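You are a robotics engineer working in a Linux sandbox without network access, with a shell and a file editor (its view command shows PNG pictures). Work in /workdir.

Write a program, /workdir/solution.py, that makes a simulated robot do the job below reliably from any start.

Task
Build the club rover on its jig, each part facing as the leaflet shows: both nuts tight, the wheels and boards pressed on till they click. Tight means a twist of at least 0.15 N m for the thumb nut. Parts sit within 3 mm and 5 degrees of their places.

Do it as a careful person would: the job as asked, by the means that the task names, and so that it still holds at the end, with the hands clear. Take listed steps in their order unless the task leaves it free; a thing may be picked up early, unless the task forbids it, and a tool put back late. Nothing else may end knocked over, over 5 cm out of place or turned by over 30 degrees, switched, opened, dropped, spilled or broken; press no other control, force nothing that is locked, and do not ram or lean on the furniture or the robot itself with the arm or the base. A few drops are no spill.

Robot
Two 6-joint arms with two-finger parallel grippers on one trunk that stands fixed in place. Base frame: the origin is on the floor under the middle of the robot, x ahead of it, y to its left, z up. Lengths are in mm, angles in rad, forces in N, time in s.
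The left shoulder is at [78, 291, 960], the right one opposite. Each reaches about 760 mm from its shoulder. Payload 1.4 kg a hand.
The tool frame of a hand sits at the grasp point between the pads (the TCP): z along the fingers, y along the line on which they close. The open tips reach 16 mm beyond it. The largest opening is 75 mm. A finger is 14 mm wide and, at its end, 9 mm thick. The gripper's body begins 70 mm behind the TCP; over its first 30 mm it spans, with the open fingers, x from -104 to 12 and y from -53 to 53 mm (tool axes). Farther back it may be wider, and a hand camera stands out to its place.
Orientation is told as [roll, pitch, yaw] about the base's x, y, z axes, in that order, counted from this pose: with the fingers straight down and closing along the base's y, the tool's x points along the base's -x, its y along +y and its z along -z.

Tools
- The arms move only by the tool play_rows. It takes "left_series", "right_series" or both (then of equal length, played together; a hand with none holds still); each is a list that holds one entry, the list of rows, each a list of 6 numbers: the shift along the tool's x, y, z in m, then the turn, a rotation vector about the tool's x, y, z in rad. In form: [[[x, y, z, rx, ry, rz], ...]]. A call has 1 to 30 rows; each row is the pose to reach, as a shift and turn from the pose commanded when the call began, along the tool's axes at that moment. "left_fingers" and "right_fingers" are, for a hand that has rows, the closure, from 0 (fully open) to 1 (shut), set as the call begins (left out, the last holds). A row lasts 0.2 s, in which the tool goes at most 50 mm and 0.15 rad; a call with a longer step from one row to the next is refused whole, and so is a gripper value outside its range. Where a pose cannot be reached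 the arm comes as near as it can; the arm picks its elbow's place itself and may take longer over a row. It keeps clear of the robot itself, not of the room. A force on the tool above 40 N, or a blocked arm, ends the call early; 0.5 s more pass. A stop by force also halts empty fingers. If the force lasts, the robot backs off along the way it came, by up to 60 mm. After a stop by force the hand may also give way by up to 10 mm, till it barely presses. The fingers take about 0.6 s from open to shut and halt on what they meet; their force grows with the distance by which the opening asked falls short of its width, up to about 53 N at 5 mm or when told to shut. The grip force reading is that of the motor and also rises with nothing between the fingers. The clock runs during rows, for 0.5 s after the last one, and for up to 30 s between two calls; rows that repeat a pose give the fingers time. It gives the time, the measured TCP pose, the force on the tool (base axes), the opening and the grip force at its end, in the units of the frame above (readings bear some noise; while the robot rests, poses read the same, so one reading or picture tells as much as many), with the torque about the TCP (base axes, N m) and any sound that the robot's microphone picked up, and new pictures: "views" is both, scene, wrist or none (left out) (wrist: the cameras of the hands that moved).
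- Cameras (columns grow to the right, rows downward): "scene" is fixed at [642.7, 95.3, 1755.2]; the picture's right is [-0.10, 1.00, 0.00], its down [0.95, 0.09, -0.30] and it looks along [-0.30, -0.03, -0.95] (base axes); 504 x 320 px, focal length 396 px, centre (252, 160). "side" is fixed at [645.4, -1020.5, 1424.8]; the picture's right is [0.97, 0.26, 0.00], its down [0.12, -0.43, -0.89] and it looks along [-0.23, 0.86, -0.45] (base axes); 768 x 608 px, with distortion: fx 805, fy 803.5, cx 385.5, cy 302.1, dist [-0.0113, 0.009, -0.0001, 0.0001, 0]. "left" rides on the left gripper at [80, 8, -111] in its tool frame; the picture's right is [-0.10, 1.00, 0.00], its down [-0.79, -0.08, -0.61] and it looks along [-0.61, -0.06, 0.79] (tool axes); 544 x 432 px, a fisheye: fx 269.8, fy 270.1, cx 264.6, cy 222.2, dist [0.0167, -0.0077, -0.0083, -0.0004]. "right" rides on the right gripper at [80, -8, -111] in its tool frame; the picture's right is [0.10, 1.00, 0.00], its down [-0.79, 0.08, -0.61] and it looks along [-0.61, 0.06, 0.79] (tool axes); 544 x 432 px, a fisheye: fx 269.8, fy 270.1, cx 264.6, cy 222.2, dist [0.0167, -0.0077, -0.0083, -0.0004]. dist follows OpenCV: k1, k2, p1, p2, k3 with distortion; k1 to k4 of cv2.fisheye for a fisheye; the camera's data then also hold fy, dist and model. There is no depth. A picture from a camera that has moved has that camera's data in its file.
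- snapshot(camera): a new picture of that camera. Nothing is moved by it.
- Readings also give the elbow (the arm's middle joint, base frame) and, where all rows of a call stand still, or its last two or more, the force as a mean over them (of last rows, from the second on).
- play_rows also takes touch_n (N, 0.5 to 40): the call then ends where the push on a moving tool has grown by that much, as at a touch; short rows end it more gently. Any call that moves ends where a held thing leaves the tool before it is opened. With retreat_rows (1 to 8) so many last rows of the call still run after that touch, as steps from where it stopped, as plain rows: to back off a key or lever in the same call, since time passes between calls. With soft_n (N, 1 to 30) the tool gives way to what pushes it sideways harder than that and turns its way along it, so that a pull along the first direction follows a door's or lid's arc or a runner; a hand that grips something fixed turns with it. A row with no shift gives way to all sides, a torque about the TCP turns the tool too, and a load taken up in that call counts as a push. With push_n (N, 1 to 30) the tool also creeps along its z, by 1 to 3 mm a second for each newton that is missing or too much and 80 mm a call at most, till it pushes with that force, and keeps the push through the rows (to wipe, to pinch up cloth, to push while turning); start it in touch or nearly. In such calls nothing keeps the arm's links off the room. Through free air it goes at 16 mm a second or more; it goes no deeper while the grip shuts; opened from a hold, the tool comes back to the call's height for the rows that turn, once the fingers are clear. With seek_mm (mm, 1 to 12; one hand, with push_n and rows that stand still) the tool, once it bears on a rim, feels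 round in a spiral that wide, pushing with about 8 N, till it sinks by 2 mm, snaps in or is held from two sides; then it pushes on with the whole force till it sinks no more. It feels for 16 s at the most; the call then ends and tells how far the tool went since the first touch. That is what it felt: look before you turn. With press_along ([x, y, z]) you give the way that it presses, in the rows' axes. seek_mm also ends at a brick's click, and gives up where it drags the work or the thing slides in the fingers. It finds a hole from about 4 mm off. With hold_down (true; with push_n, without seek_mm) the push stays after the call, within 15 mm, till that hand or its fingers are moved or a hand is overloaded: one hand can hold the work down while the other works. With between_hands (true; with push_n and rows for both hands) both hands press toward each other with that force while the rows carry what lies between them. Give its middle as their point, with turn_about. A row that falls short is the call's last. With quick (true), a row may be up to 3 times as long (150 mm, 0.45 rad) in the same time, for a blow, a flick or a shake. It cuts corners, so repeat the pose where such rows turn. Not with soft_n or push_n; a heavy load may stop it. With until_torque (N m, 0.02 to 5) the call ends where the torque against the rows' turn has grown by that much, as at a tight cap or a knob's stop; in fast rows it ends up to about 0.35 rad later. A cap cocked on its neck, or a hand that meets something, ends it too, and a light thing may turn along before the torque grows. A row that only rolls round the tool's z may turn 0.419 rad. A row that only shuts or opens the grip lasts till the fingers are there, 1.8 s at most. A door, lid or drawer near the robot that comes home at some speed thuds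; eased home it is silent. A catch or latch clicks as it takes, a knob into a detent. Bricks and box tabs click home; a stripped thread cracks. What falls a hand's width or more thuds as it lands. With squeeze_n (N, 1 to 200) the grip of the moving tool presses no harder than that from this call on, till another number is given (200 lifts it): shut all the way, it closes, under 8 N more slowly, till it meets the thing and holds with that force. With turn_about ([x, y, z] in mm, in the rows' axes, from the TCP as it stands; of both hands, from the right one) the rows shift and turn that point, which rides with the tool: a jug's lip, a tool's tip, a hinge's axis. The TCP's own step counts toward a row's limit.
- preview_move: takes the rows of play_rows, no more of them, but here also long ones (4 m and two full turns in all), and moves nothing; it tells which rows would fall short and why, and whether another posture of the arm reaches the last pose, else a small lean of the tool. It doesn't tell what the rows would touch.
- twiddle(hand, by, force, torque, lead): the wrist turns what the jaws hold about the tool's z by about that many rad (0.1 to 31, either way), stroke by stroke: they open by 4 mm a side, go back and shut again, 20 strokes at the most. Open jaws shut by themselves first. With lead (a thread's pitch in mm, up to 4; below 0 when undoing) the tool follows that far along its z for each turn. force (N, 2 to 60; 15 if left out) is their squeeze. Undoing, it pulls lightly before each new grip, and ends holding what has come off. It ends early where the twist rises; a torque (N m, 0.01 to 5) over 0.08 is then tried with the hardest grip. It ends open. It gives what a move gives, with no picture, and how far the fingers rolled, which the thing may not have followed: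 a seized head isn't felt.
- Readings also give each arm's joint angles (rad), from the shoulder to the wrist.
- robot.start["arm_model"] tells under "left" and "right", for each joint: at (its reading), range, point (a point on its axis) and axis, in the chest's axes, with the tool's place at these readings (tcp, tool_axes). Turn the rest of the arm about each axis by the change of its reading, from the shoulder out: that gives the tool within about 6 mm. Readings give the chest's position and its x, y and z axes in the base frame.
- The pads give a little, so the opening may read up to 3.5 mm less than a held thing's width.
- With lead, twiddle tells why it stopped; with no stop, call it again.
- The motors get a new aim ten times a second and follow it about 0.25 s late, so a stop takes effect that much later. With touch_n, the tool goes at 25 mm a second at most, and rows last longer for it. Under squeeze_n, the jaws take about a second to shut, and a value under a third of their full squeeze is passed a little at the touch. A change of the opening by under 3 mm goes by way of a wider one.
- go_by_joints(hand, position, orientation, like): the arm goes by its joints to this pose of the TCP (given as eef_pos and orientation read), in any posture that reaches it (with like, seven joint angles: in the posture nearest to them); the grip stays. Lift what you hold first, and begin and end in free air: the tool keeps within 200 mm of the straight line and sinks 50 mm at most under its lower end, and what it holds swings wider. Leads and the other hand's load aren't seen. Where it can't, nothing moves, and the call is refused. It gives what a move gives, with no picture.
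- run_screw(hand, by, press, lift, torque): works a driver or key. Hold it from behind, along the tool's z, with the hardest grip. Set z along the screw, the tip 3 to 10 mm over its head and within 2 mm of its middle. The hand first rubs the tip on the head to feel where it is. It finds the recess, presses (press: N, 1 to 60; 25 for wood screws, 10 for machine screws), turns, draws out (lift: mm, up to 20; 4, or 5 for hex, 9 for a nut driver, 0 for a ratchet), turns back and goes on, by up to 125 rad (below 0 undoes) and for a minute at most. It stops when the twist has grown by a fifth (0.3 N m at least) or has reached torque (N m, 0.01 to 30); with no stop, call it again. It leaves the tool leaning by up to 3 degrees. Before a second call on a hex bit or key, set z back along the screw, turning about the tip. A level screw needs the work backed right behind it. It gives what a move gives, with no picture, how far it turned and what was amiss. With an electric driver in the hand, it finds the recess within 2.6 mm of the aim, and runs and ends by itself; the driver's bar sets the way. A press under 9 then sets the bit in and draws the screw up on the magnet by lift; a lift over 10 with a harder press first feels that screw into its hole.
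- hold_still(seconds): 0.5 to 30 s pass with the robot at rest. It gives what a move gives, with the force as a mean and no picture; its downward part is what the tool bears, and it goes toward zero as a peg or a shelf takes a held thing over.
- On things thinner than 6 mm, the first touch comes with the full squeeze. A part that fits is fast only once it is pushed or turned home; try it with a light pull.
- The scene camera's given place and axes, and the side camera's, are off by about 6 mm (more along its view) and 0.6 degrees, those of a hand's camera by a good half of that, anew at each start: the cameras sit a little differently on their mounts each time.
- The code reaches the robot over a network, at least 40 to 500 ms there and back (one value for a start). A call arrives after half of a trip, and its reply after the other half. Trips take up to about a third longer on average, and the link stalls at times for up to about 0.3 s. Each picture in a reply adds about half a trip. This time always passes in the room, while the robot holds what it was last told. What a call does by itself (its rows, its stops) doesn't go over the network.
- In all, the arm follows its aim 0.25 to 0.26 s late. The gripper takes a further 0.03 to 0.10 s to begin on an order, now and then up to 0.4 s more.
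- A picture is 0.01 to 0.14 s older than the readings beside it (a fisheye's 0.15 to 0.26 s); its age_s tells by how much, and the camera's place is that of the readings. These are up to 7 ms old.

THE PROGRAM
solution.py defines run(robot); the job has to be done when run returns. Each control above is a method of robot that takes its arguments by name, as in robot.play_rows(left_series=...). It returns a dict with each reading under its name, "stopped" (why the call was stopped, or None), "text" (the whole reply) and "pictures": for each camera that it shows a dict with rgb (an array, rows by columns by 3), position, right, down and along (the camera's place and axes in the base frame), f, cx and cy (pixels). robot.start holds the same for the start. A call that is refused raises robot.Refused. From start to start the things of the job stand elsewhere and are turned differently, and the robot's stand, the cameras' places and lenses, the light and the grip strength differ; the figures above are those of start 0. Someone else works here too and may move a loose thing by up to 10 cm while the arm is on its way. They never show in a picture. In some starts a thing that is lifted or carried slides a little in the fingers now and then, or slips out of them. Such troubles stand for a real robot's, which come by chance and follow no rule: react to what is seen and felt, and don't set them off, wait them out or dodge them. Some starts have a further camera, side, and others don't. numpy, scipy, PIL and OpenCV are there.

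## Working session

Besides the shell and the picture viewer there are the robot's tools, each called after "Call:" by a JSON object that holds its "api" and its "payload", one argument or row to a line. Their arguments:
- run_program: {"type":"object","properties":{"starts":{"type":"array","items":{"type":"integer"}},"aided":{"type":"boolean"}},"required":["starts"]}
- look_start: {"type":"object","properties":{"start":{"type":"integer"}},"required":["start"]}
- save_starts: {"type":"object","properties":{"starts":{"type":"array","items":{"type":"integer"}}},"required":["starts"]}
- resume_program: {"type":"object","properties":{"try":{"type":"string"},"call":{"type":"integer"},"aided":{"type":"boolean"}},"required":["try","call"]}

Start 0 reads:
time_s: 0.0
left_eef_pos: [290.7, 167.8, 984.5]
left_orientation: [0.0, -0.009, 0.0]
left_wrist_force: [0.6, 0.4, -0.3]
left_wrist_torque: [0.0, 0.03, -0.01]
left_finger_gap: 74.8
left_grip_force: 0.1
left_joint angles: [0.452, 0.117, 0.0, 1.682, 1.335, 1.574, 0.452]
left_elbow: [106.6, 277.9, 1224.8]
right_eef_pos: [314.2, -109.2, 984.4]
right_orientation: [0.01, 0.002, 0.004]
right_wrist_force: [-0.1, 0.1, -0.5]
right_wrist_torque: [0.01, 0.03, -0.01]
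right_finger_gap: 75.0
right_grip_force: 0.0
right_joint angles: [0.565, 0.312, 0.0, 1.445, 1.379, 1.56, 0.562]
right_elbow: [145.9, -248.6, 1211.7]
chest position: [0.0, -0.2, 960.0]
chest axes: [[1.0, 0.0002, 0.0], [-0.0002, 1.0, 0.0], [0.0, 0.0, 1.0]]
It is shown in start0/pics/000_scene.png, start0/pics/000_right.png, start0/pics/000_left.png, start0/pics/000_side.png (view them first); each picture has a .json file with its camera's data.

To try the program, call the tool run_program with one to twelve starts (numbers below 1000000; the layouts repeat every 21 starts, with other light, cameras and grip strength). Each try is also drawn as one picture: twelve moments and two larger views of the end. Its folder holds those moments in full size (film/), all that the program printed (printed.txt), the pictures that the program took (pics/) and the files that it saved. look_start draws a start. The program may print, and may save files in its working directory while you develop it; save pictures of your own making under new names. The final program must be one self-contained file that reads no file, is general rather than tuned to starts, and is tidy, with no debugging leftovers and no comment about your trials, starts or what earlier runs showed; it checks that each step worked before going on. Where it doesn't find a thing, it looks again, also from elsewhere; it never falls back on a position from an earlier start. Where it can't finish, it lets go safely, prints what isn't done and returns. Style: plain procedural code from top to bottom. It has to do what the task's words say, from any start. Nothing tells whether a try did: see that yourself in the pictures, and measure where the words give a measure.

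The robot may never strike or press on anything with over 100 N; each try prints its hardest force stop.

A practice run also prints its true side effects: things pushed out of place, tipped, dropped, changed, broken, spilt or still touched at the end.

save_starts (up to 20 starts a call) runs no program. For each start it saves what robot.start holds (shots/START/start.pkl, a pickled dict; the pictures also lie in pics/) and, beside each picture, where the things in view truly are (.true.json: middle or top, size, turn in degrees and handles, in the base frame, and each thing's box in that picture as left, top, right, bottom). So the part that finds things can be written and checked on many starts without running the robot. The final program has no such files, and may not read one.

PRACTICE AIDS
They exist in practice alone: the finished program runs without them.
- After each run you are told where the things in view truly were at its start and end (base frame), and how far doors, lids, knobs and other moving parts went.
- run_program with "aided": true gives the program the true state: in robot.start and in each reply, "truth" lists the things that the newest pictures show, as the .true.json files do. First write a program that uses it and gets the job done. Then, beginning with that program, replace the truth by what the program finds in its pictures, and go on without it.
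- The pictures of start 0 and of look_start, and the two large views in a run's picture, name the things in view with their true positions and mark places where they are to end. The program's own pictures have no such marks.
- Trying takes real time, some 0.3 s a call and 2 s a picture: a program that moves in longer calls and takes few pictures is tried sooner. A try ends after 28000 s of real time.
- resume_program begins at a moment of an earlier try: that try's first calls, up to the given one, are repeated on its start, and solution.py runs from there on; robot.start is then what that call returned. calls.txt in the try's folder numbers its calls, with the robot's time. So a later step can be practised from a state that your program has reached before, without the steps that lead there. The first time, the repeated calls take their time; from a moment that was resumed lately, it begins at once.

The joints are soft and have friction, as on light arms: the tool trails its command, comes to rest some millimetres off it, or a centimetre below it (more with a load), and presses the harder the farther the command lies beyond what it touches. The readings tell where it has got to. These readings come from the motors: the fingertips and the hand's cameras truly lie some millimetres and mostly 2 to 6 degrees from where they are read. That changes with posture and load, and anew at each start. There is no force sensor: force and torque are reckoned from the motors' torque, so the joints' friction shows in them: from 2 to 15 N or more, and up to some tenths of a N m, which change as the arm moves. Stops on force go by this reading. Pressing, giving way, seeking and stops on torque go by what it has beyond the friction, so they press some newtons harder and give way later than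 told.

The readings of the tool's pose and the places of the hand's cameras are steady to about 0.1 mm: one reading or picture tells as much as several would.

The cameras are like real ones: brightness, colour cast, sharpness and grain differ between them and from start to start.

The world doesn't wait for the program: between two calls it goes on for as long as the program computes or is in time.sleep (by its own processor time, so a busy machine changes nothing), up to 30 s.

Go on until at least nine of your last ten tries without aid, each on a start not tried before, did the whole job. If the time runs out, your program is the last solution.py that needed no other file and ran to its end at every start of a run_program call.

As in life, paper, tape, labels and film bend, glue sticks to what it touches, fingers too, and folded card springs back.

```bash
cd /workdir; ls -laR . | head -50; for f in start0/pics/*.json; do echo $f; cat $f; echo; done; nproc; free -g; python3 -c "import numpy, scipy, cv2, PIL; print(numpy.__version__, scipy.__version__, cv2.__version__, PIL.__version__)"; python3 --version; pip list 2>/dev/null
```

```text
.:
total 16
drwxr-xr-x  4 agent agent 4096 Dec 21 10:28 .
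drwxr-xr-x 22 root  root  4096 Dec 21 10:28 ..
drwxr-xr-x  2 agent agent 4096 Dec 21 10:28 pics
drwxr-xr-x  3 agent agent 4096 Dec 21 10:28 start0

./pics:
total 8
drwxr-xr-x 2 agent agent 4096 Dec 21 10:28 .
drwxr-xr-x 4 agent agent 4096 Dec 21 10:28 ..

./start0:
total 12
drwxr-xr-x 3 agent agent 4096 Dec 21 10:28 .
drwxr-xr-x 4 agent agent 4096 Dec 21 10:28 ..
drwxr-xr-x 2 agent agent 4096 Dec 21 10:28 pics

./start0/pics:
total 1716
drwxr-xr-x 2 agent agent   4096 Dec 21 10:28 .
drwxr-xr-x 3 agent agent   4096 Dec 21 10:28 ..
-rw-r--r-- 1 agent agent    273 Jan  1  1970 000_left.json
-rw-r--r-- 1 agent agent 363675 Jan  1  1970 000_left.png
-rw-r--r-- 1 agent agent    270 Jan  1  1970 000_right.json
-rw-r--r-- 1 agent agent 380717 Jan  1  1970 000_right.png
-rw-r--r-- 1 agent agent    195 Jan  1  1970 000_scene.json
-rw-r--r-- 1 agent agent 287388 Jan  1  1970 000_scene.png
-rw-r--r-- 1 agent agent    273 Jan  1  1970 000_side.json
-rw-r--r-- 1 agent agent 695957 Jan  1  1970 000_side.png
start0/pics/000_left.json
{"position": [209.2, 176.0, 1095.4], "right": [0.0981, 0.9952, 0.0014], "down": [0.7824, -0.078, 0.6179], "along": [0.615, -0.0597, -0.7862], "f": 269.8, "cx": 264.6, "cy": 222.2, "fy": 270.1, "dist": [0.0167, -0.0077, -0.0083, -0.0004], "model": "fisheye", "age_s": 0.183}
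start0/pics/000_right.json
{"position": [233.5, -119.9, 1095.3], "right": [-0.1, 0.995, 0.0107], "down": [0.7883, 0.0726, 0.611], "along": [0.6071, 0.0696, -0.7916], "f": 269.8, "cx": 264.6, "cy": 222.2, "fy": 270.1, "dist": [0.0167, -0.0077, -0.0083, -0.0004], "model": "fisheye", "age_s": 0.181}
start0/pics/000_scene.json
{"position": [642.7, 95.3, 1755.2], "right": [-0.0965, 0.9953, 0.0], "down": [0.9496, 0.0921, -0.2996], "along": [-0.2982, -0.0289, -0.9541], "f": 396.4, "cx": 252.0, "cy": 160.0, "age_s": 0.065}
start0/pics/000_side.json
{"position": [645.4, -1020.5, 1424.8], "right": [0.9664, 0.257, 0.0], "down": [0.115, -0.4325, -0.8943], "along": [-0.2298, 0.8642, -0.4476], "f": 805.0, "cx": 385.5, "cy": 302.1, "fy": 803.5, "dist": [-0.0113, 0.009, -0.0001, 0.0001, 0], "model": "radial", "age_s": 0.069}
2
               total        used        free      shared  buff/cache   available
Mem:               3           0           3           0           0           3
Swap:              0           0           0
2.3.5 1.16.1 4.12.0 12.3.0
Python 3.13.15
```

View /workdir/start0/pics/000_scene.png

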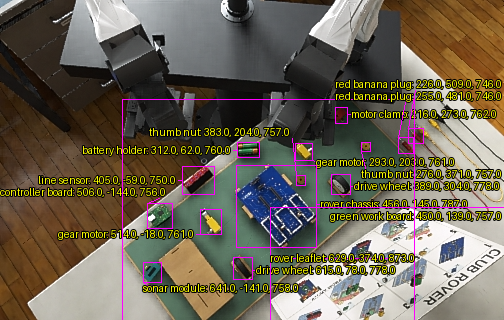

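View /workdir/start0/pics/000_side.png

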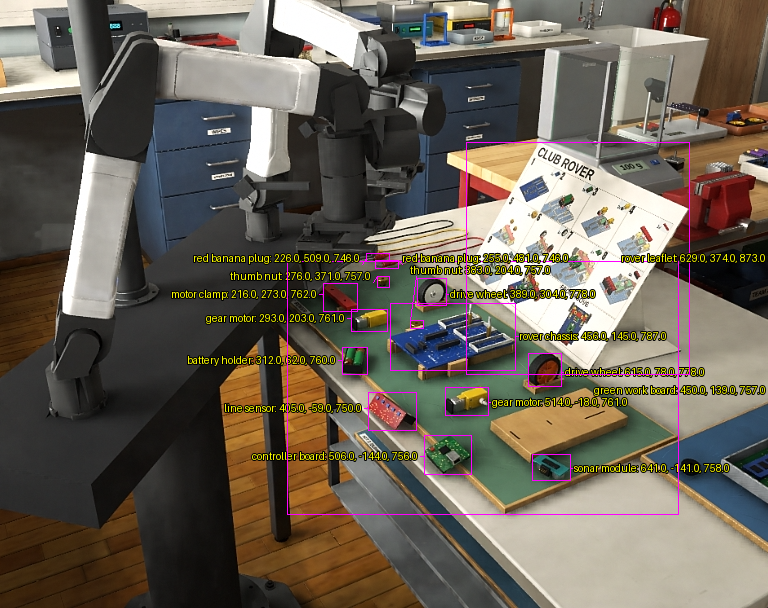

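View /workdir/start0/pics/000_left.png

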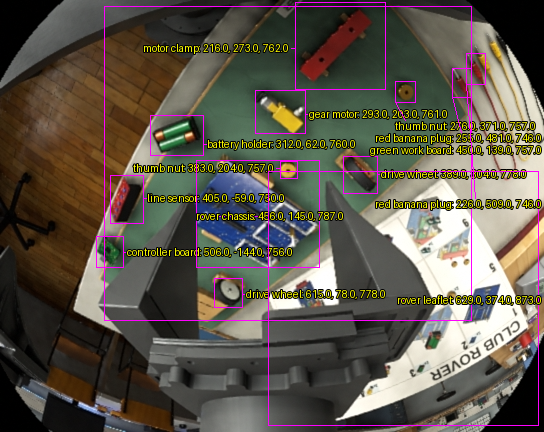

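View /workdir/start0/pics/000_right.png

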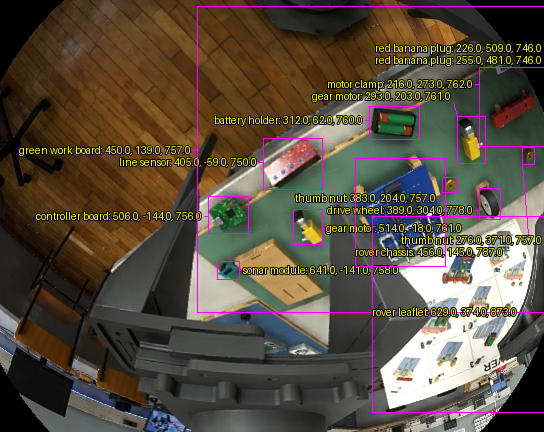

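Call:
{"api": "save_starts", "payload": {
  "starts": [0,1,2,3,4,5,6,7,8,9,10,11,12,13,14,15,16,17,18,19]
}}

```text
shots/0: start.pkl, pics/000_scene.true.json, pics/000_right.true.json, pics/000_left.true.json, pics/000_side.true.json
shots/1: start.pkl, pics/000_scene.true.json, pics/000_right.true.json, pics/000_left.true.json, pics/000_side.true.json
shots/2: start.pkl, pics/000_scene.true.json, pics/000_right.true.json, pics/000_left.true.json, pics/000_side.true.json
shots/3: start.pkl, pics/000_scene.true.json, pics/000_right.true.json, pics/000_left.true.json, pics/000_side.true.json
shots/4: start.pkl, pics/000_scene.true.json, pics/000_right.true.json, pics/000_left.true.json, pics/000_side.true.json
shots/5: start.pkl, pics/000_scene.true.json, pics/000_right.true.json, pics/000_left.true.json, pics/000_side.true.json
shots/6: start.pkl, pics/000_scene.true.json, pics/000_right.true.json, pics/000_left.true.json, pics/000_side.true.json
shots/7: start.pkl, pics/000_scene.true.json, pics/000_right.true.json, pics/000_left.true.json, pics/000_side.true.json
shots/8: start.pkl, pics/000_scene.true.json, pics/000_right.true.json, pics/000_left.true.json, pics/000_side.true.json
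shots/9: start.pkl, pics/000_scene.true.json, pics/000_right.true.json, pics/000_left.true.json, pics/000_side.true.json
shots/10: start.pkl, pics/000_scene.true.json, pics/000_right.true.json, pics/000_left.true.json, pics/000_side.true.json
shots/11: start.pkl, pics/000_scene.true.json, pics/000_right.true.json, pics/000_left.true.json, pics/000_side.true.json
shots/12: start.pkl, pics/000_scene.true.json, pics/000_right.true.json, pics/000_left.true.json, pics/000_side.true.json
shots/13: start.pkl, pics/000_scene.true.json, pics/000_right.true.json, pics/000_left.true.json, pics/000_side.true.json
shots/14: start.pkl, pics/000_scene.true.json, pics/000_right.true.json, pics/000_left.true.json, pics/000_side.true.json
shots/15: start.pkl, pics/000_scene.true.json, pics/000_right.true.json, pics/000_left.true.json, pics/000_side.true.json
shots/16: start.pkl, pics/000_scene.true.json, pics/000_right.true.json, pics/000_left.true.json, pics/000_side.true.json
shots/17: start.pkl, pics/000_scene.true.json, pics/000_right.true.json, pics/000_left.true.json, pics/000_side.true.json
shots/18: start.pkl, pics/000_scene.true.json, pics/000_right.true.json, pics/000_left.true.json, pics/000_side.true.json
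shots/19: start.pkl, pics/000_scene.true.json, pics/000_right.true.json, pics/000_left.true.json, pics/000_side.true.json
```

```bash
cd /workdir; ls shots/0 shots/0/pics; for f in shots/0/pics/*.true.json; do echo $f; cat $f; echo; done; python3 -c "
import pickle
d=pickle.load(open('shots/0/start.pkl','rb'))
for k,v in d.items():
    if k!='pictures': print(k, v)
for k,v in d['pictures'].items():
    print(k,{a:(b if a!='rgb' else b.shape) for a,b in v.items()})
"; which gcc g++ cc clang; python3 -c "
import pkgutil
print(sorted(m.name for m in pkgutil.iter_modules() if 'site-packages' in str(m.module_finder)))"
```

```text
shots/0:
pics
start.pkl

shots/0/pics:
000_left.json
000_left.png
000_left.true.json
000_right.json
000_right.png
000_right.true.json
000_scene.json
000_scene.png
000_scene.true.json
000_side.json
000_side.png
000_side.true.json
shots/0/pics/000_left.true.json
{"time_s": 0.0, "things": [{"name": "battery holder", "centre": [312.0, 62.0, 760.0], "size": [32.0, 58.0, 20.0], "yaw": 10.0, "tilt": 0, "foot_top_z": [750.0, 769.0], "box": [150, 115, 203, 155]}, {"name": "gear motor", "centre": [293.0, 203.0, 761.0], "size": [22.0, 65.0, 33.0], "yaw": 131.0, "tilt": 90, "foot_top_z": [750.0, 772.0], "box": [255, 90, 305, 133]}, {"name": "gear motor", "centre": [514.0, -18.0, 761.0], "size": [22.0, 65.0, 33.0], "yaw": 139.0, "tilt": 90, "foot_top_z": [750.0, 772.0]}, {"name": "motor clamp", "centre": [216.0, 273.0, 762.0], "size": [108.0, 22.0, 8.0], "yaw": -45.0, "tilt": 0, "foot_top_z": [758.0, 766.0], "box": [295, 2, 385, 89]}, {"name": "thumb nut", "centre": [383.0, 204.0, 757.0], "size": [23.0, 23.0, 14.0], "yaw": 180.0, "tilt": 0, "foot_top_z": [750.0, 764.0], "box": [280, 161, 297, 178]}, {"name": "thumb nut", "centre": [276.0, 371.0, 757.0], "size":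 [23.0, 23.0, 14.0], "yaw": -17.0, "tilt": 0, "foot_top_z": [750.0, 764.0], "box": [395, 81, 415, 102]}, {"name": "drive wheel", "centre": [389.0, 304.0, 778.0], "size": [56.0, 56.0, 16.0], "yaw": -135.0, "tilt": 90, "foot_top_z": [749.0, 807.0], "box": [343, 156, 377, 193]}, {"name": "drive wheel", "centre": [615.0, 78.0, 778.0], "size": [56.0, 56.0, 16.0], "yaw": 45.0, "tilt": 90, "foot_top_z": [749.0, 807.0], "box": [214, 278, 242, 307]}, {"name": "controller board", "centre": [506.0, -144.0, 756.0], "size": [44.0, 52.0, 24.0], "yaw": -137.0, "tilt": 16, "foot_top_z": [739.0, 774.0], "box": [96, 236, 123, 267]}, {"name": "line sensor", "centre": [405.0, -59.0, 750.0], "size": [76.0, 29.0, 25.0], "yaw": 138.0, "tilt": 49, "foot_top_z": [729.0, 771.0], "box": [110, 175, 143, 223]}, {"name": "sonar module", "centre": [641.0, -141.0, 758.0], "size": [45.0, 16.0, 31.0], "yaw": 148.0, "tilt": 90, "foot_top_z": [750.0, 765.0]}, {"name": "rover chassis", "centre": [456.0, 145.0, 787.0], "size": [120.0, 172.0, 57.0], "yaw": -45.0, "tilt": 0, "foot_top_z": [758.0, 815.0], "box": [196, 160, 319, 267]}, {"name": "green work board", "centre": [450.0, 139.0, 757.0], "size": [720.0, 310.0, 34.0], "yaw": -45.0, "tilt": 0, "foot_top_z": [740.0, 773.0], "box": [104, 6, 471, 320]}, {"name": "red banana plug", "centre": [255.0, 481.0, 746.0], "size": [12.0, 12.0, 54.0], "yaw": 139.0, "tilt": 90, "foot_top_z": [740.0, 752.0], "box": [452, 68, 471, 97]}, {"name": "rover leaflet", "centre": [629.0, 374.0, 873.0], "size": [420.0, 193.0, 265.0], "yaw": -52.0, "tilt": 0, "foot_top_z": [740.0, 1005.0], "box": [268, 171, 538, 425]}, {"name": "red banana plug", "centre": [226.0, 509.0, 746.0], "size": [12.0, 12.0, 54.0], "yaw": 162.0, "tilt": 90, "foot_top_z": [740.0, 752.0], "box": [466, 53, 485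, 84]}]}
shots/0/pics/000_right.true.json
{"time_s": 0.0, "things": [{"name": "battery holder", "centre": [312.0, 62.0, 760.0], "size": [32.0, 58.0, 20.0], "yaw": 10.0, "tilt": 0, "foot_top_z": [750.0, 769.0], "box": [369, 106, 419, 139]}, {"name": "gear motor", "centre": [293.0, 203.0, 761.0], "size": [22.0, 65.0, 33.0], "yaw": 131.0, "tilt": 90, "foot_top_z": [750.0, 772.0], "box": [457, 116, 485, 163]}, {"name": "gear motor", "centre": [514.0, -18.0, 761.0], "size": [22.0, 65.0, 33.0], "yaw": 139.0, "tilt": 90, "foot_top_z": [750.0, 772.0], "box": [293, 209, 322, 244]}, {"name": "motor clamp", "centre": [216.0, 273.0, 762.0], "size": [108.0, 22.0, 8.0], "yaw": -45.0, "tilt": 0, "foot_top_z": [758.0, 766.0], "box": [479, 67, 545, 146]}, {"name": "thumb nut", "centre": [383.0, 204.0, 757.0], "size": [23.0, 23.0, 14.0], "yaw": 180.0, "tilt": 0, "foot_top_z": [750.0, 764.0], "box": [442, 177, 457, 192]}, {"name": "thumb nut", "centre": [276.0, 371.0, 757.0], "size": [23.0, 23.0, 14.0], "yaw": -17.0, "tilt": 0, "foot_top_z": [750.0, 764.0], "box": [522, 147, 534, 164]}, {"name": "drive wheel", "centre": [389.0, 304.0, 778.0], "size": [56.0, 56.0, 16.0], "yaw": -135.0, "tilt": 90, "foot_top_z": [749.0, 807.0], "box": [479, 188, 500, 219]}, {"name": "drive wheel", "centre": [615.0, 78.0, 778.0], "size": [56.0, 56.0, 16.0], "yaw": 45.0, "tilt": 90, "foot_top_z": [749.0, 807.0]}, {"name": "controller board", "centre": [506.0, -144.0, 756.0], "size": [44.0, 52.0, 24.0], "yaw": -137.0, "tilt": 16, "foot_top_z": [739.0, 774.0], "box": [208, 196, 248, 233]}, {"name": "line sensor", "centre": [405.0, -59.0, 750.0], "size": [76.0, 29.0, 25.0], "yaw": 138.0, "tilt": 49, "foot_top_z": [729.0, 771.0], "box": [263, 138, 322, 189]}, {"name": "sonar module", "centre": [641.0, -141.0, 758.0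], "size": [45.0, 16.0, 31.0], "yaw": 148.0, "tilt": 90, "foot_top_z": [750.0, 765.0], "box": [217, 261, 239, 279]}, {"name": "rover chassis", "centre": [456.0, 145.0, 787.0], "size": [120.0, 172.0, 57.0], "yaw": -45.0, "tilt": 0, "foot_top_z": [758.0, 815.0], "box": [355, 158, 445, 266]}, {"name": "green work board", "centre": [450.0, 139.0, 757.0], "size": [720.0, 310.0, 34.0], "yaw": -45.0, "tilt": 0, "foot_top_z": [740.0, 773.0], "box": [197, 6, 558, 312]}, {"name": "red banana plug", "centre": [255.0, 481.0, 746.0], "size": [12.0, 12.0, 54.0], "yaw": 139.0, "tilt": 90, "foot_top_z": [740.0, 752.0], "box": [545, 145, 554, 170]}, {"name": "rover leaflet", "centre": [629.0, 374.0, 873.0], "size": [420.0, 193.0, 265.0], "yaw": -52.0, "tilt": 0, "foot_top_z": [740.0, 1005.0], "box": [372, 216, 557, 412]}, {"name": "red banana plug", "centre": [226.0, 509.0, 746.0], "size": [12.0, 12.0, 54.0], "yaw": 162.0, "tilt": 90, "foot_top_z": [740.0, 752.0], "box": [553, 138, 563, 163]}]}
shots/0/pics/000_scene.true.json
{"time_s": 0.0, "things": [{"name": "battery holder", "centre": [312.0, 62.0, 760.0], "size": [32.0, 58.0, 20.0], "yaw": 10.0, "tilt": 0, "foot_top_z": [750.0, 769.0], "box": [237, 142, 259, 157]}, {"name": "gear motor", "centre": [293.0, 203.0, 761.0], "size": [22.0, 65.0, 33.0], "yaw": 131.0, "tilt": 90, "foot_top_z": [750.0, 772.0], "box": [295, 143, 312, 160]}, {"name": "gear motor", "centre": [514.0, -18.0, 761.0], "size": [22.0, 65.0, 33.0], "yaw": 139.0, "tilt": 90, "foot_top_z": [750.0, 772.0], "box": [200, 209, 221, 234]}, {"name": "motor clamp", "centre": [216.0, 273.0, 762.0], "size": [108.0, 22.0, 8.0], "yaw": -45.0, "tilt": 0, "foot_top_z": [758.0, 766.0], "box": [335, 107, 347, 123]}, {"name": "thumb nut", "centre": [383.0, 204.0, 757.0], "size": [23.0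, 23.0, 14.0], "yaw": 180.0, "tilt": 0, "foot_top_z": [750.0, 764.0], "box": [296, 175, 305, 185]}, {"name": "thumb nut", "centre": [276.0, 371.0, 757.0], "size": [23.0, 23.0, 14.0], "yaw": -17.0, "tilt": 0, "foot_top_z": [750.0, 764.0], "box": [361, 142, 370, 151]}, {"name": "drive wheel", "centre": [389.0, 304.0, 778.0], "size": [56.0, 56.0, 16.0], "yaw": -135.0, "tilt": 90, "foot_top_z": [749.0, 807.0], "box": [331, 174, 350, 194]}, {"name": "drive wheel", "centre": [615.0, 78.0, 778.0], "size": [56.0, 56.0, 16.0], "yaw": 45.0, "tilt": 90, "foot_top_z": [749.0, 807.0], "box": [233, 257, 252, 279]}, {"name": "controller board", "centre": [506.0, -144.0, 756.0], "size": [44.0, 52.0, 24.0], "yaw": -137.0, "tilt": 16, "foot_top_z": [739.0, 774.0], "box": [147, 203, 172, 228]}, {"name": "line sensor", "centre": [405.0, -59.0, 750.0], "size": [76.0, 29.0, 25.0], "yaw": 138.0, "tilt": 49, "foot_top_z": [729.0, 771.0], "box": [182, 166, 214, 194]}, {"name": "sonar module", "centre": [641.0, -141.0, 758.0], "size": [45.0, 16.0, 31.0], "yaw": 148.0, "tilt": 90, "foot_top_z": [750.0, 765.0], "box": [143, 262, 161, 282]}, {"name": "rover chassis", "centre": [456.0, 145.0, 787.0], "size": [120.0, 172.0, 57.0], "yaw": -45.0, "tilt": 0, "foot_top_z": [758.0, 815.0], "box": [236, 165, 316, 247]}, {"name": "green work board", "centre": [450.0, 139.0, 757.0], "size": [720.0, 310.0, 34.0], "yaw": -45.0, "tilt": 0, "foot_top_z": [740.0, 773.0], "box": [122, 99, 414, 320]}, {"name": "red banana plug", "centre": [255.0, 481.0, 746.0], "size": [12.0, 12.0, 54.0], "yaw": 139.0, "tilt": 90, "foot_top_z": [740.0, 752.0], "box": [398, 137, 413, 153]}, {"name": "rover leaflet", "centre": [629.0, 374.0, 873.0], "size": [420.0, 193.0, 265.0], "yaw": -52.0, "tilt": 0, "foot_top_z": [740.0, 1005.0],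 "box": [270, 207, 504, 320]}, {"name": "red banana plug", "centre": [226.0, 509.0, 746.0], "size": [12.0, 12.0, 54.0], "yaw": 162.0, "tilt": 90, "foot_top_z": [740.0, 752.0], "box": [408, 128, 423, 143]}]}
shots/0/pics/000_side.true.json
{"time_s": 0.0, "things": [{"name": "battery holder", "centre": [312.0, 62.0, 760.0], "size": [32.0, 58.0, 20.0], "yaw": 10.0, "tilt": 0, "foot_top_z": [750.0, 769.0], "box": [342, 347, 367, 374]}, {"name": "gear motor", "centre": [293.0, 203.0, 761.0], "size": [22.0, 65.0, 33.0], "yaw": 131.0, "tilt": 90, "foot_top_z": [750.0, 772.0], "box": [351, 309, 387, 331]}, {"name": "gear motor", "centre": [514.0, -18.0, 761.0], "size": [22.0, 65.0, 33.0], "yaw": 139.0, "tilt": 90, "foot_top_z": [750.0, 772.0], "box": [445, 387, 488, 415]}, {"name": "motor clamp", "centre": [216.0, 273.0, 762.0], "size": [108.0, 22.0, 8.0], "yaw": -45.0, "tilt": 0, "foot_top_z": [758.0, 766.0], "box": [323, 283, 357, 311]}, {"name": "thumb nut", "centre": [383.0, 204.0, 757.0], "size": [23.0, 23.0, 14.0], "yaw": 180.0, "tilt": 0, "foot_top_z": [750.0, 764.0], "box": [410, 320, 423, 328]}, {"name": "thumb nut", "centre": [276.0, 371.0, 757.0], "size": [23.0, 23.0, 14.0], "yaw": -17.0, "tilt": 0, "foot_top_z": [750.0, 764.0], "box": [377, 276, 389, 287]}, {"name": "drive wheel", "centre": [389.0, 304.0, 778.0], "size": [56.0, 56.0, 16.0], "yaw": -135.0, "tilt": 90, "foot_top_z": [749.0, 807.0], "box": [417, 278, 446, 305]}, {"name": "drive wheel", "centre": [615.0, 78.0, 778.0], "size": [56.0, 56.0, 16.0], "yaw": 45.0, "tilt": 90, "foot_top_z": [749.0, 807.0], "box": [528, 353, 561, 386]}, {"name": "controller board", "centre": [506.0, -144.0, 756.0], "size": [44.0, 52.0, 24.0], "yaw": -137.0, "tilt": 16, "foot_top_z": [739.0, 774.0], "box": [424, 435, 471, 474]},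 {"name": "line sensor", "centre": [405.0, -59.0, 750.0], "size": [76.0, 29.0, 25.0], "yaw": 138.0, "tilt": 49, "foot_top_z": [729.0, 771.0], "box": [368, 392, 416, 430]}, {"name": "sonar module", "centre": [641.0, -141.0, 758.0], "size": [45.0, 16.0, 31.0], "yaw": 148.0, "tilt": 90, "foot_top_z": [750.0, 765.0], "box": [532, 454, 570, 480]}, {"name": "rover chassis", "centre": [456.0, 145.0, 787.0], "size": [120.0, 172.0, 57.0], "yaw": -45.0, "tilt": 0, "foot_top_z": [758.0, 815.0], "box": [390, 303, 515, 370]}, {"name": "green work board", "centre": [450.0, 139.0, 757.0], "size": [720.0, 310.0, 34.0], "yaw": -45.0, "tilt": 0, "foot_top_z": [740.0, 773.0], "box": [287, 261, 678, 514]}, {"name": "red banana plug", "centre": [255.0, 481.0, 746.0], "size": [12.0, 12.0, 54.0], "yaw": 139.0, "tilt": 90, "foot_top_z": [740.0, 752.0], "box": [375, 260, 398, 268]}, {"name": "rover leaflet", "centre": [629.0, 374.0, 873.0], "size": [420.0, 193.0, 265.0], "yaw": -52.0, "tilt": 0, "foot_top_z": [740.0, 1005.0], "box": [466, 142, 689, 374]}, {"name": "red banana plug", "centre": [226.0, 509.0, 746.0], "size": [12.0, 12.0, 54.0], "yaw": 162.0, "tilt": 90, "foot_top_z": [740.0, 752.0], "box": [366, 253, 389, 261]}]}
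stopped None
text time_s: 0.0
left_eef_pos: [290.7, 167.8, 984.5]
left_orientation: [0.0, -0.009, 0.0]
left_wrist_force: [0.6, 0.4, -0.3]
left_wrist_torque: [0.0, 0.03, -0.01]
left_finger_gap: 74.8
left_grip_force: 0.1
left_joint angles: [0.452, 0.117, 0.0, 1.682, 1.335, 1.574, 0.452]
left_elbow: [106.6, 277.9, 1224.8]
right_eef_pos: [314.2, -109.2, 984.4]
right_orientation: [0.01, 0.002, 0.004]
right_wrist_force: [-0.1, 0.1, -0.5]
right_wrist_torque: [0.01, 0.03, -0.01]
right_finger_gap: 75.0
right_grip_force: 0.0
right_joint angles: [0.565, 0.312, 0.0, 1.445, 1.379, 1.56, 0.562]
right_elbow: [145.9, -248.6, 1211.7]
chest position: [0.0, -0.2, 960.0]
chest axes: [[1.0, 0.0002, 0.0], [-0.0002, 1.0, 0.0], [0.0, 0.0, 1.0]]
time_s 0.0
left_eef_pos [290.7, 167.8, 984.5]
left_orientation [0.0, -0.009, 0.0]
left_wrist_force [0.6, 0.4, -0.3]
left_wrist_torque [0.0, 0.03, -0.01]
left_finger_gap 74.8
left_grip_force 0.1
left_joint angles [0.452, 0.117, 0.0, 1.682, 1.335, 1.574, 0.452]
left_elbow [106.6, 277.9, 1224.8]
right_eef_pos [314.2, -109.2, 984.4]
right_orientation [0.01, 0.002, 0.004]
right_wrist_force [-0.1, 0.1, -0.5]
right_wrist_torque [0.01, 0.03, -0.01]
right_finger_gap 75.0
right_grip_force 0.0
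right_joint angles [0.565, 0.312, 0.0, 1.445, 1.379, 1.56, 0.562]
right_elbow [145.9, -248.6, 1211.7]
chest position [0.0, -0.2, 960.0]
chest axes [[1.0, 0.0002, 0.0], [-0.0002, 1.0, 0.0], [0.0, 0.0, 1.0]]
arm_model {'left': {'at': [0.45152, 0.11729, 0.0, 1.68232, 1.33518, 1.57499, 0.45117], 'range': [[-2.58309, 3.01942], [-1.53589, 2.05949], [0.0, 0.0], [0.03491, 3.05433], [-1.53589, 1.53589], [0.03491, 3.10669], [-2.05949, 2.05949]], 'point': [[60.0, 300.0, -40.9], [78.0, 291.2, 0.0], [78.0, 291.2, 0.0], [105.8, 277.8, 262.2], [332.7, 167.7, 265.1], [368.7, 150.3, 191.3], [333.5, 167.5, 155.8]], 'axis': [[0.0, 0.0, -1.0], [0.4364, 0.8998, 0.0], [0.0, 0.0, 0.0], [0.4364, 0.8998, 0.0], [0.4364, 0.8998, 0.0], [0.8997, -0.4364, 0.0068], [-0.008, -0.0008, 1.0]], 'slides': [False, False, False, False, False, False, False], 'tcp': [290.5, 167.6, 24.4], 'tool_axes': [[-1.0, 0.0004, -0.008], [0.0004, 1.0, 0.0008], [0.008, 0.0008, -1.0]]}, 'right': {'at': [0.56479, 0.31241, 0.0, 1.44566, 1.37968, 1.56067, 0.56182], 'range': [[-2.58309, 3.01942], [-1.53589, 2.05949], [0.0, 0.0], [0.03491, 3.05433], [-1.53589, 1.53589], [0.03491, 3.10669], [-2.05949, 2.05949]], 'point': [[60.0, -300.0, -40.9], [76.9, -289.3, 0.0], [76.9, -289.3, 0.0], [145.4, -245.8, 251.2], [358.2, -111.0, 264.6], [391.8, -89.7, 190.7], [358.4, -110.5, 155.3]], 'axis': [[0.0, 0.0, 1.0], [-0.5352, 0.8447, 0.0], [0.0, 0.0, 0.0], [-0.5352, 0.8447, 0.0], [-0.5352, 0.8447, 0.0], [-0.8447, -0.5352, -0.0039], [-0.0021, 0.0106, -0.9999]], 'slides': [False, False, False, False, False, False, False], 'tcp': [314.1, -109.2, 24.4], 'tool_axes': [[-1.0, -0.0029, 0.0021], [-0.0029, 0.9999, 0.0106], [-0.0021, 0.0106, -0.9999]]}}
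scene {'position': array([ 642.7,   95.3, 1755.2]), 'right': array([-0.0965,  0.9953,  0.    ]), 'down': array([ 0.9496,  0.0921, -0.2996]), 'along': array([-0.2982, -0.0289, -0.9541]), 'f': 396.4, 'cx': 252.0, 'cy': 160.0, 'age_s': 0.065, 'rgb': (320, 504, 3)}
right {'position': array([ 233.5, -119.9, 1095.3]), 'right': array([-0.1   ,  0.995 ,  0.0107]), 'down': array([0.7883, 0.0726, 0.611 ]), 'along': array([ 0.6071,  0.0696, -0.7916]), 'f': 269.8, 'cx': 264.6, 'cy': 222.2, 'fy': 270.1, 'dist': array([ 0.0167, -0.0077, -0.0083, -0.0004]), 'model': 'fisheye', 'age_s': 0.181, 'rgb': (432, 544, 3)}
left {'position': array([ 209.2,  176. , 1095.4]), 'right': array([0.0981, 0.9952, 0.0014]), 'down': array([ 0.7824, -0.078 ,  0.6179]), 'along': array([ 0.615 , -0.0597, -0.7862]), 'f': 269.8, 'cx': 264.6, 'cy': 222.2, 'fy': 270.1, 'dist': array([ 0.0167, -0.0077, -0.0083, -0.0004]), 'model': 'fisheye', 'age_s': 0.183, 'rgb': (432, 544, 3)}
side {'position': array([  645.4, -1020.5,  1424.8]), 'right': array([0.9664, 0.257 , 0.    ]), 'down': array([ 0.115 , -0.4325, -0.8943]), 'along': array([-0.2298,  0.8642, -0.4476]), 'f': 805.0, 'cx': 385.5, 'cy': 302.1, 'fy': 803.5, 'dist': array([-0.0113,  0.009 , -0.0001,  0.0001,  0.    ]), 'model': 'radial', 'age_s': 0.069, 'rgb': (608, 768, 3)}
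['OpenGL', 'PIL', 'absl', 'etils', 'fsspec', 'glfw', 'importlib_resources', 'mujoco', 'numpy', 'scipy', 'typing_extensions', 'zipp']which: no gcc in (/usr/local/sbin:/usr/local/bin:/usr/sbin:/usr/bin:/sbin:/bin)
which: no g++ in (/usr/local/sbin:/usr/local/bin:/usr/sbin:/usr/bin:/sbin:/bin)
which: no cc in (/usr/local/sbin:/usr/local/bin:/usr/sbin:/usr/bin:/sbin:/bin)
which: no clang in (/usr/local/sbin:/usr/local/bin:/usr/sbin:/usr/bin:/sbin:/bin)
```

Call:
{"api": "save_starts", "payload": {
  "starts": [20,21,22,23,24,25,26,27,28,29,30,31,32,33,34,35,36,37,38,39]
}}

```text
shots/20: start.pkl, pics/000_scene.true.json, pics/000_right.true.json, pics/000_left.true.json, pics/000_side.true.json
shots/21: start.pkl, pics/000_scene.true.json, pics/000_right.true.json, pics/000_left.true.json, pics/000_side.true.json
shots/22: start.pkl, pics/000_scene.true.json, pics/000_right.true.json, pics/000_left.true.json, pics/000_side.true.json
shots/23: start.pkl, pics/000_scene.true.json, pics/000_right.true.json, pics/000_left.true.json, pics/000_side.true.json
shots/24: start.pkl, pics/000_scene.true.json, pics/000_right.true.json, pics/000_left.true.json, pics/000_side.true.json
shots/25: start.pkl, pics/000_scene.true.json, pics/000_right.true.json, pics/000_left.true.json, pics/000_side.true.json
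shots/26: start.pkl, pics/000_scene.true.json, pics/000_right.true.json, pics/000_left.true.json, pics/000_side.true.json
shots/27: start.pkl, pics/000_scene.true.json, pics/000_right.true.json, pics/000_left.true.json, pics/000_side.true.json
shots/28: start.pkl, pics/000_scene.true.json, pics/000_right.true.json, pics/000_left.true.json, pics/000_side.true.json
shots/29: start.pkl, pics/000_scene.true.json, pics/000_right.true.json, pics/000_left.true.json, pics/000_side.true.json
shots/30: start.pkl, pics/000_scene.true.json, pics/000_right.true.json, pics/000_left.true.json, pics/000_side.true.json
shots/31: start.pkl, pics/000_scene.true.json, pics/000_right.true.json, pics/000_left.true.json, pics/000_side.true.json
shots/32: start.pkl, pics/000_scene.true.json, pics/000_right.true.json, pics/000_left.true.json, pics/000_side.true.json
shots/33: start.pkl, pics/000_scene.true.json, pics/000_right.true.json, pics/000_left.true.json, pics/000_side.true.json
shots/34: start.pkl, pics/000_scene.true.json, pics/000_right.true.json, pics/000_left.true.json, pics/000_side.true.json
shots/35: start.pkl, pics/000_scene.true.json, pics/000_right.true.json, pics/000_left.true.json, pics/000_side.true.json
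shots/36: start.pkl, pics/000_scene.true.json, pics/000_right.true.json, pics/000_left.true.json, pics/000_side.true.json
shots/37: start.pkl, pics/000_scene.true.json, pics/000_right.true.json, pics/000_left.true.json, pics/000_side.true.json
shots/38: start.pkl, pics/000_scene.true.json, pics/000_right.true.json, pics/000_left.true.json, pics/000_side.true.json
shots/39: start.pkl, pics/000_scene.true.json, pics/000_right.true.json, pics/000_left.true.json, pics/000_side.true.json
```

```bash
cd /workdir; mkdir -p dev v; cat > dev/mont.py <<'E'
import pickle, numpy as np, cv2, sys
from PIL import Image
def load(s): return pickle.load(open(f'/workdir/shots/{s}/start.pkl','rb'))
if __name__=='__main__':
    ims=[]
    for s in range(21):
        d=load(s); im=d['pictures']['scene']['rgb'].copy()
        cv2.putText(im,str(s),(5,25),0,0.9,(255,255,0),2); ims.append(im)
        print(s,[ (k,v['rgb'].shape) for k,v in d['pictures'].items()])
    ims=[cv2.resize(i,(504,320)) for i in ims]
    Image.fromarray(np.vstack([np.hstack(ims[i:i+3]) for i in range(0,12,3)])).save('/workdir/v/m0.png')
    Image.fromarray(np.vstack([np.hstack(ims[i:i+3]) for i in range(12,21,3)])).save('/workdir/v/m1.png')
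    d=load(0); im=d['pictures']['side']['rgb']
    Image.fromarray(cv2.resize(im[130:530,280:700],None,fx=3,fy=3,interpolation=cv2.INTER_CUBIC)).save('/workdir/v/side0.png')
E
python3 dev/mont.py
```

```text
0 [('scene', (320, 504, 3)), ('right', (432, 544, 3)), ('left', (432, 544, 3)), ('side', (608, 768, 3))]
1 [('scene', (320, 504, 3)), ('right', (432, 544, 3)), ('left', (432, 544, 3)), ('side', (608, 768, 3))]
2 [('scene', (320, 504, 3)), ('right', (432, 544, 3)), ('left', (432, 544, 3)), ('side', (608, 768, 3))]
3 [('scene', (320, 504, 3)), ('right', (432, 544, 3)), ('left', (432, 544, 3)), ('side', (608, 768, 3))]
4 [('scene', (320, 504, 3)), ('right', (432, 544, 3)), ('left', (432, 544, 3)), ('side', (608, 768, 3))]
5 [('scene', (320, 504, 3)), ('right', (432, 544, 3)), ('left', (432, 544, 3)), ('side', (608, 768, 3))]
6 [('scene', (320, 504, 3)), ('right', (432, 544, 3)), ('left', (432, 544, 3)), ('side', (608, 768, 3))]
7 [('scene', (320, 504, 3)), ('right', (432, 544, 3)), ('left', (432, 544, 3)), ('side', (608, 768, 3))]
8 [('scene', (320, 504, 3)), ('right', (432, 544, 3)), ('left', (432, 544, 3)), ('side', (608, 768, 3))]
9 [('scene', (320, 504, 3)), ('right', (432, 544, 3)), ('left', (432, 544, 3)), ('side', (608, 768, 3))]
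10 [('scene', (320, 504, 3)), ('right', (432, 544, 3)), ('left', (432, 544, 3)), ('side', (608, 768, 3))]
11 [('scene', (320, 504, 3)), ('right', (432, 544, 3)), ('left', (432, 544, 3)), ('side', (608, 768, 3))]
12 [('scene', (320, 504, 3)), ('right', (432, 544, 3)), ('left', (432, 544, 3)), ('side', (608, 768, 3))]
13 [('scene', (320, 504, 3)), ('right', (432, 544, 3)), ('left', (432, 544, 3)), ('side', (608, 768, 3))]
14 [('scene', (320, 504, 3)), ('right', (432, 544, 3)), ('left', (432, 544, 3)), ('side', (608, 768, 3))]
15 [('scene', (320, 504, 3)), ('right', (432, 544, 3)), ('left', (432, 544, 3)), ('side', (608, 768, 3))]
16 [('scene', (320, 504, 3)), ('right', (432, 544, 3)), ('left', (432, 544, 3)), ('side', (608, 768, 3))]
17 [('scene', (320, 504, 3)), ('right', (432, 544, 3)), ('left', (432, 544, 3)), ('side', (608, 768, 3))]
18 [('scene', (320, 504, 3)), ('right', (432, 544, 3)), ('left', (432, 544, 3)), ('side', (608, 768, 3))]
19 [('scene', (320, 504, 3)), ('right', (432, 544, 3)), ('left', (432, 544, 3)), ('side', (608, 768, 3))]
20 [('scene', (320, 504, 3)), ('right', (432, 544, 3)), ('left', (432, 544, 3)), ('side', (608, 768, 3))]
```

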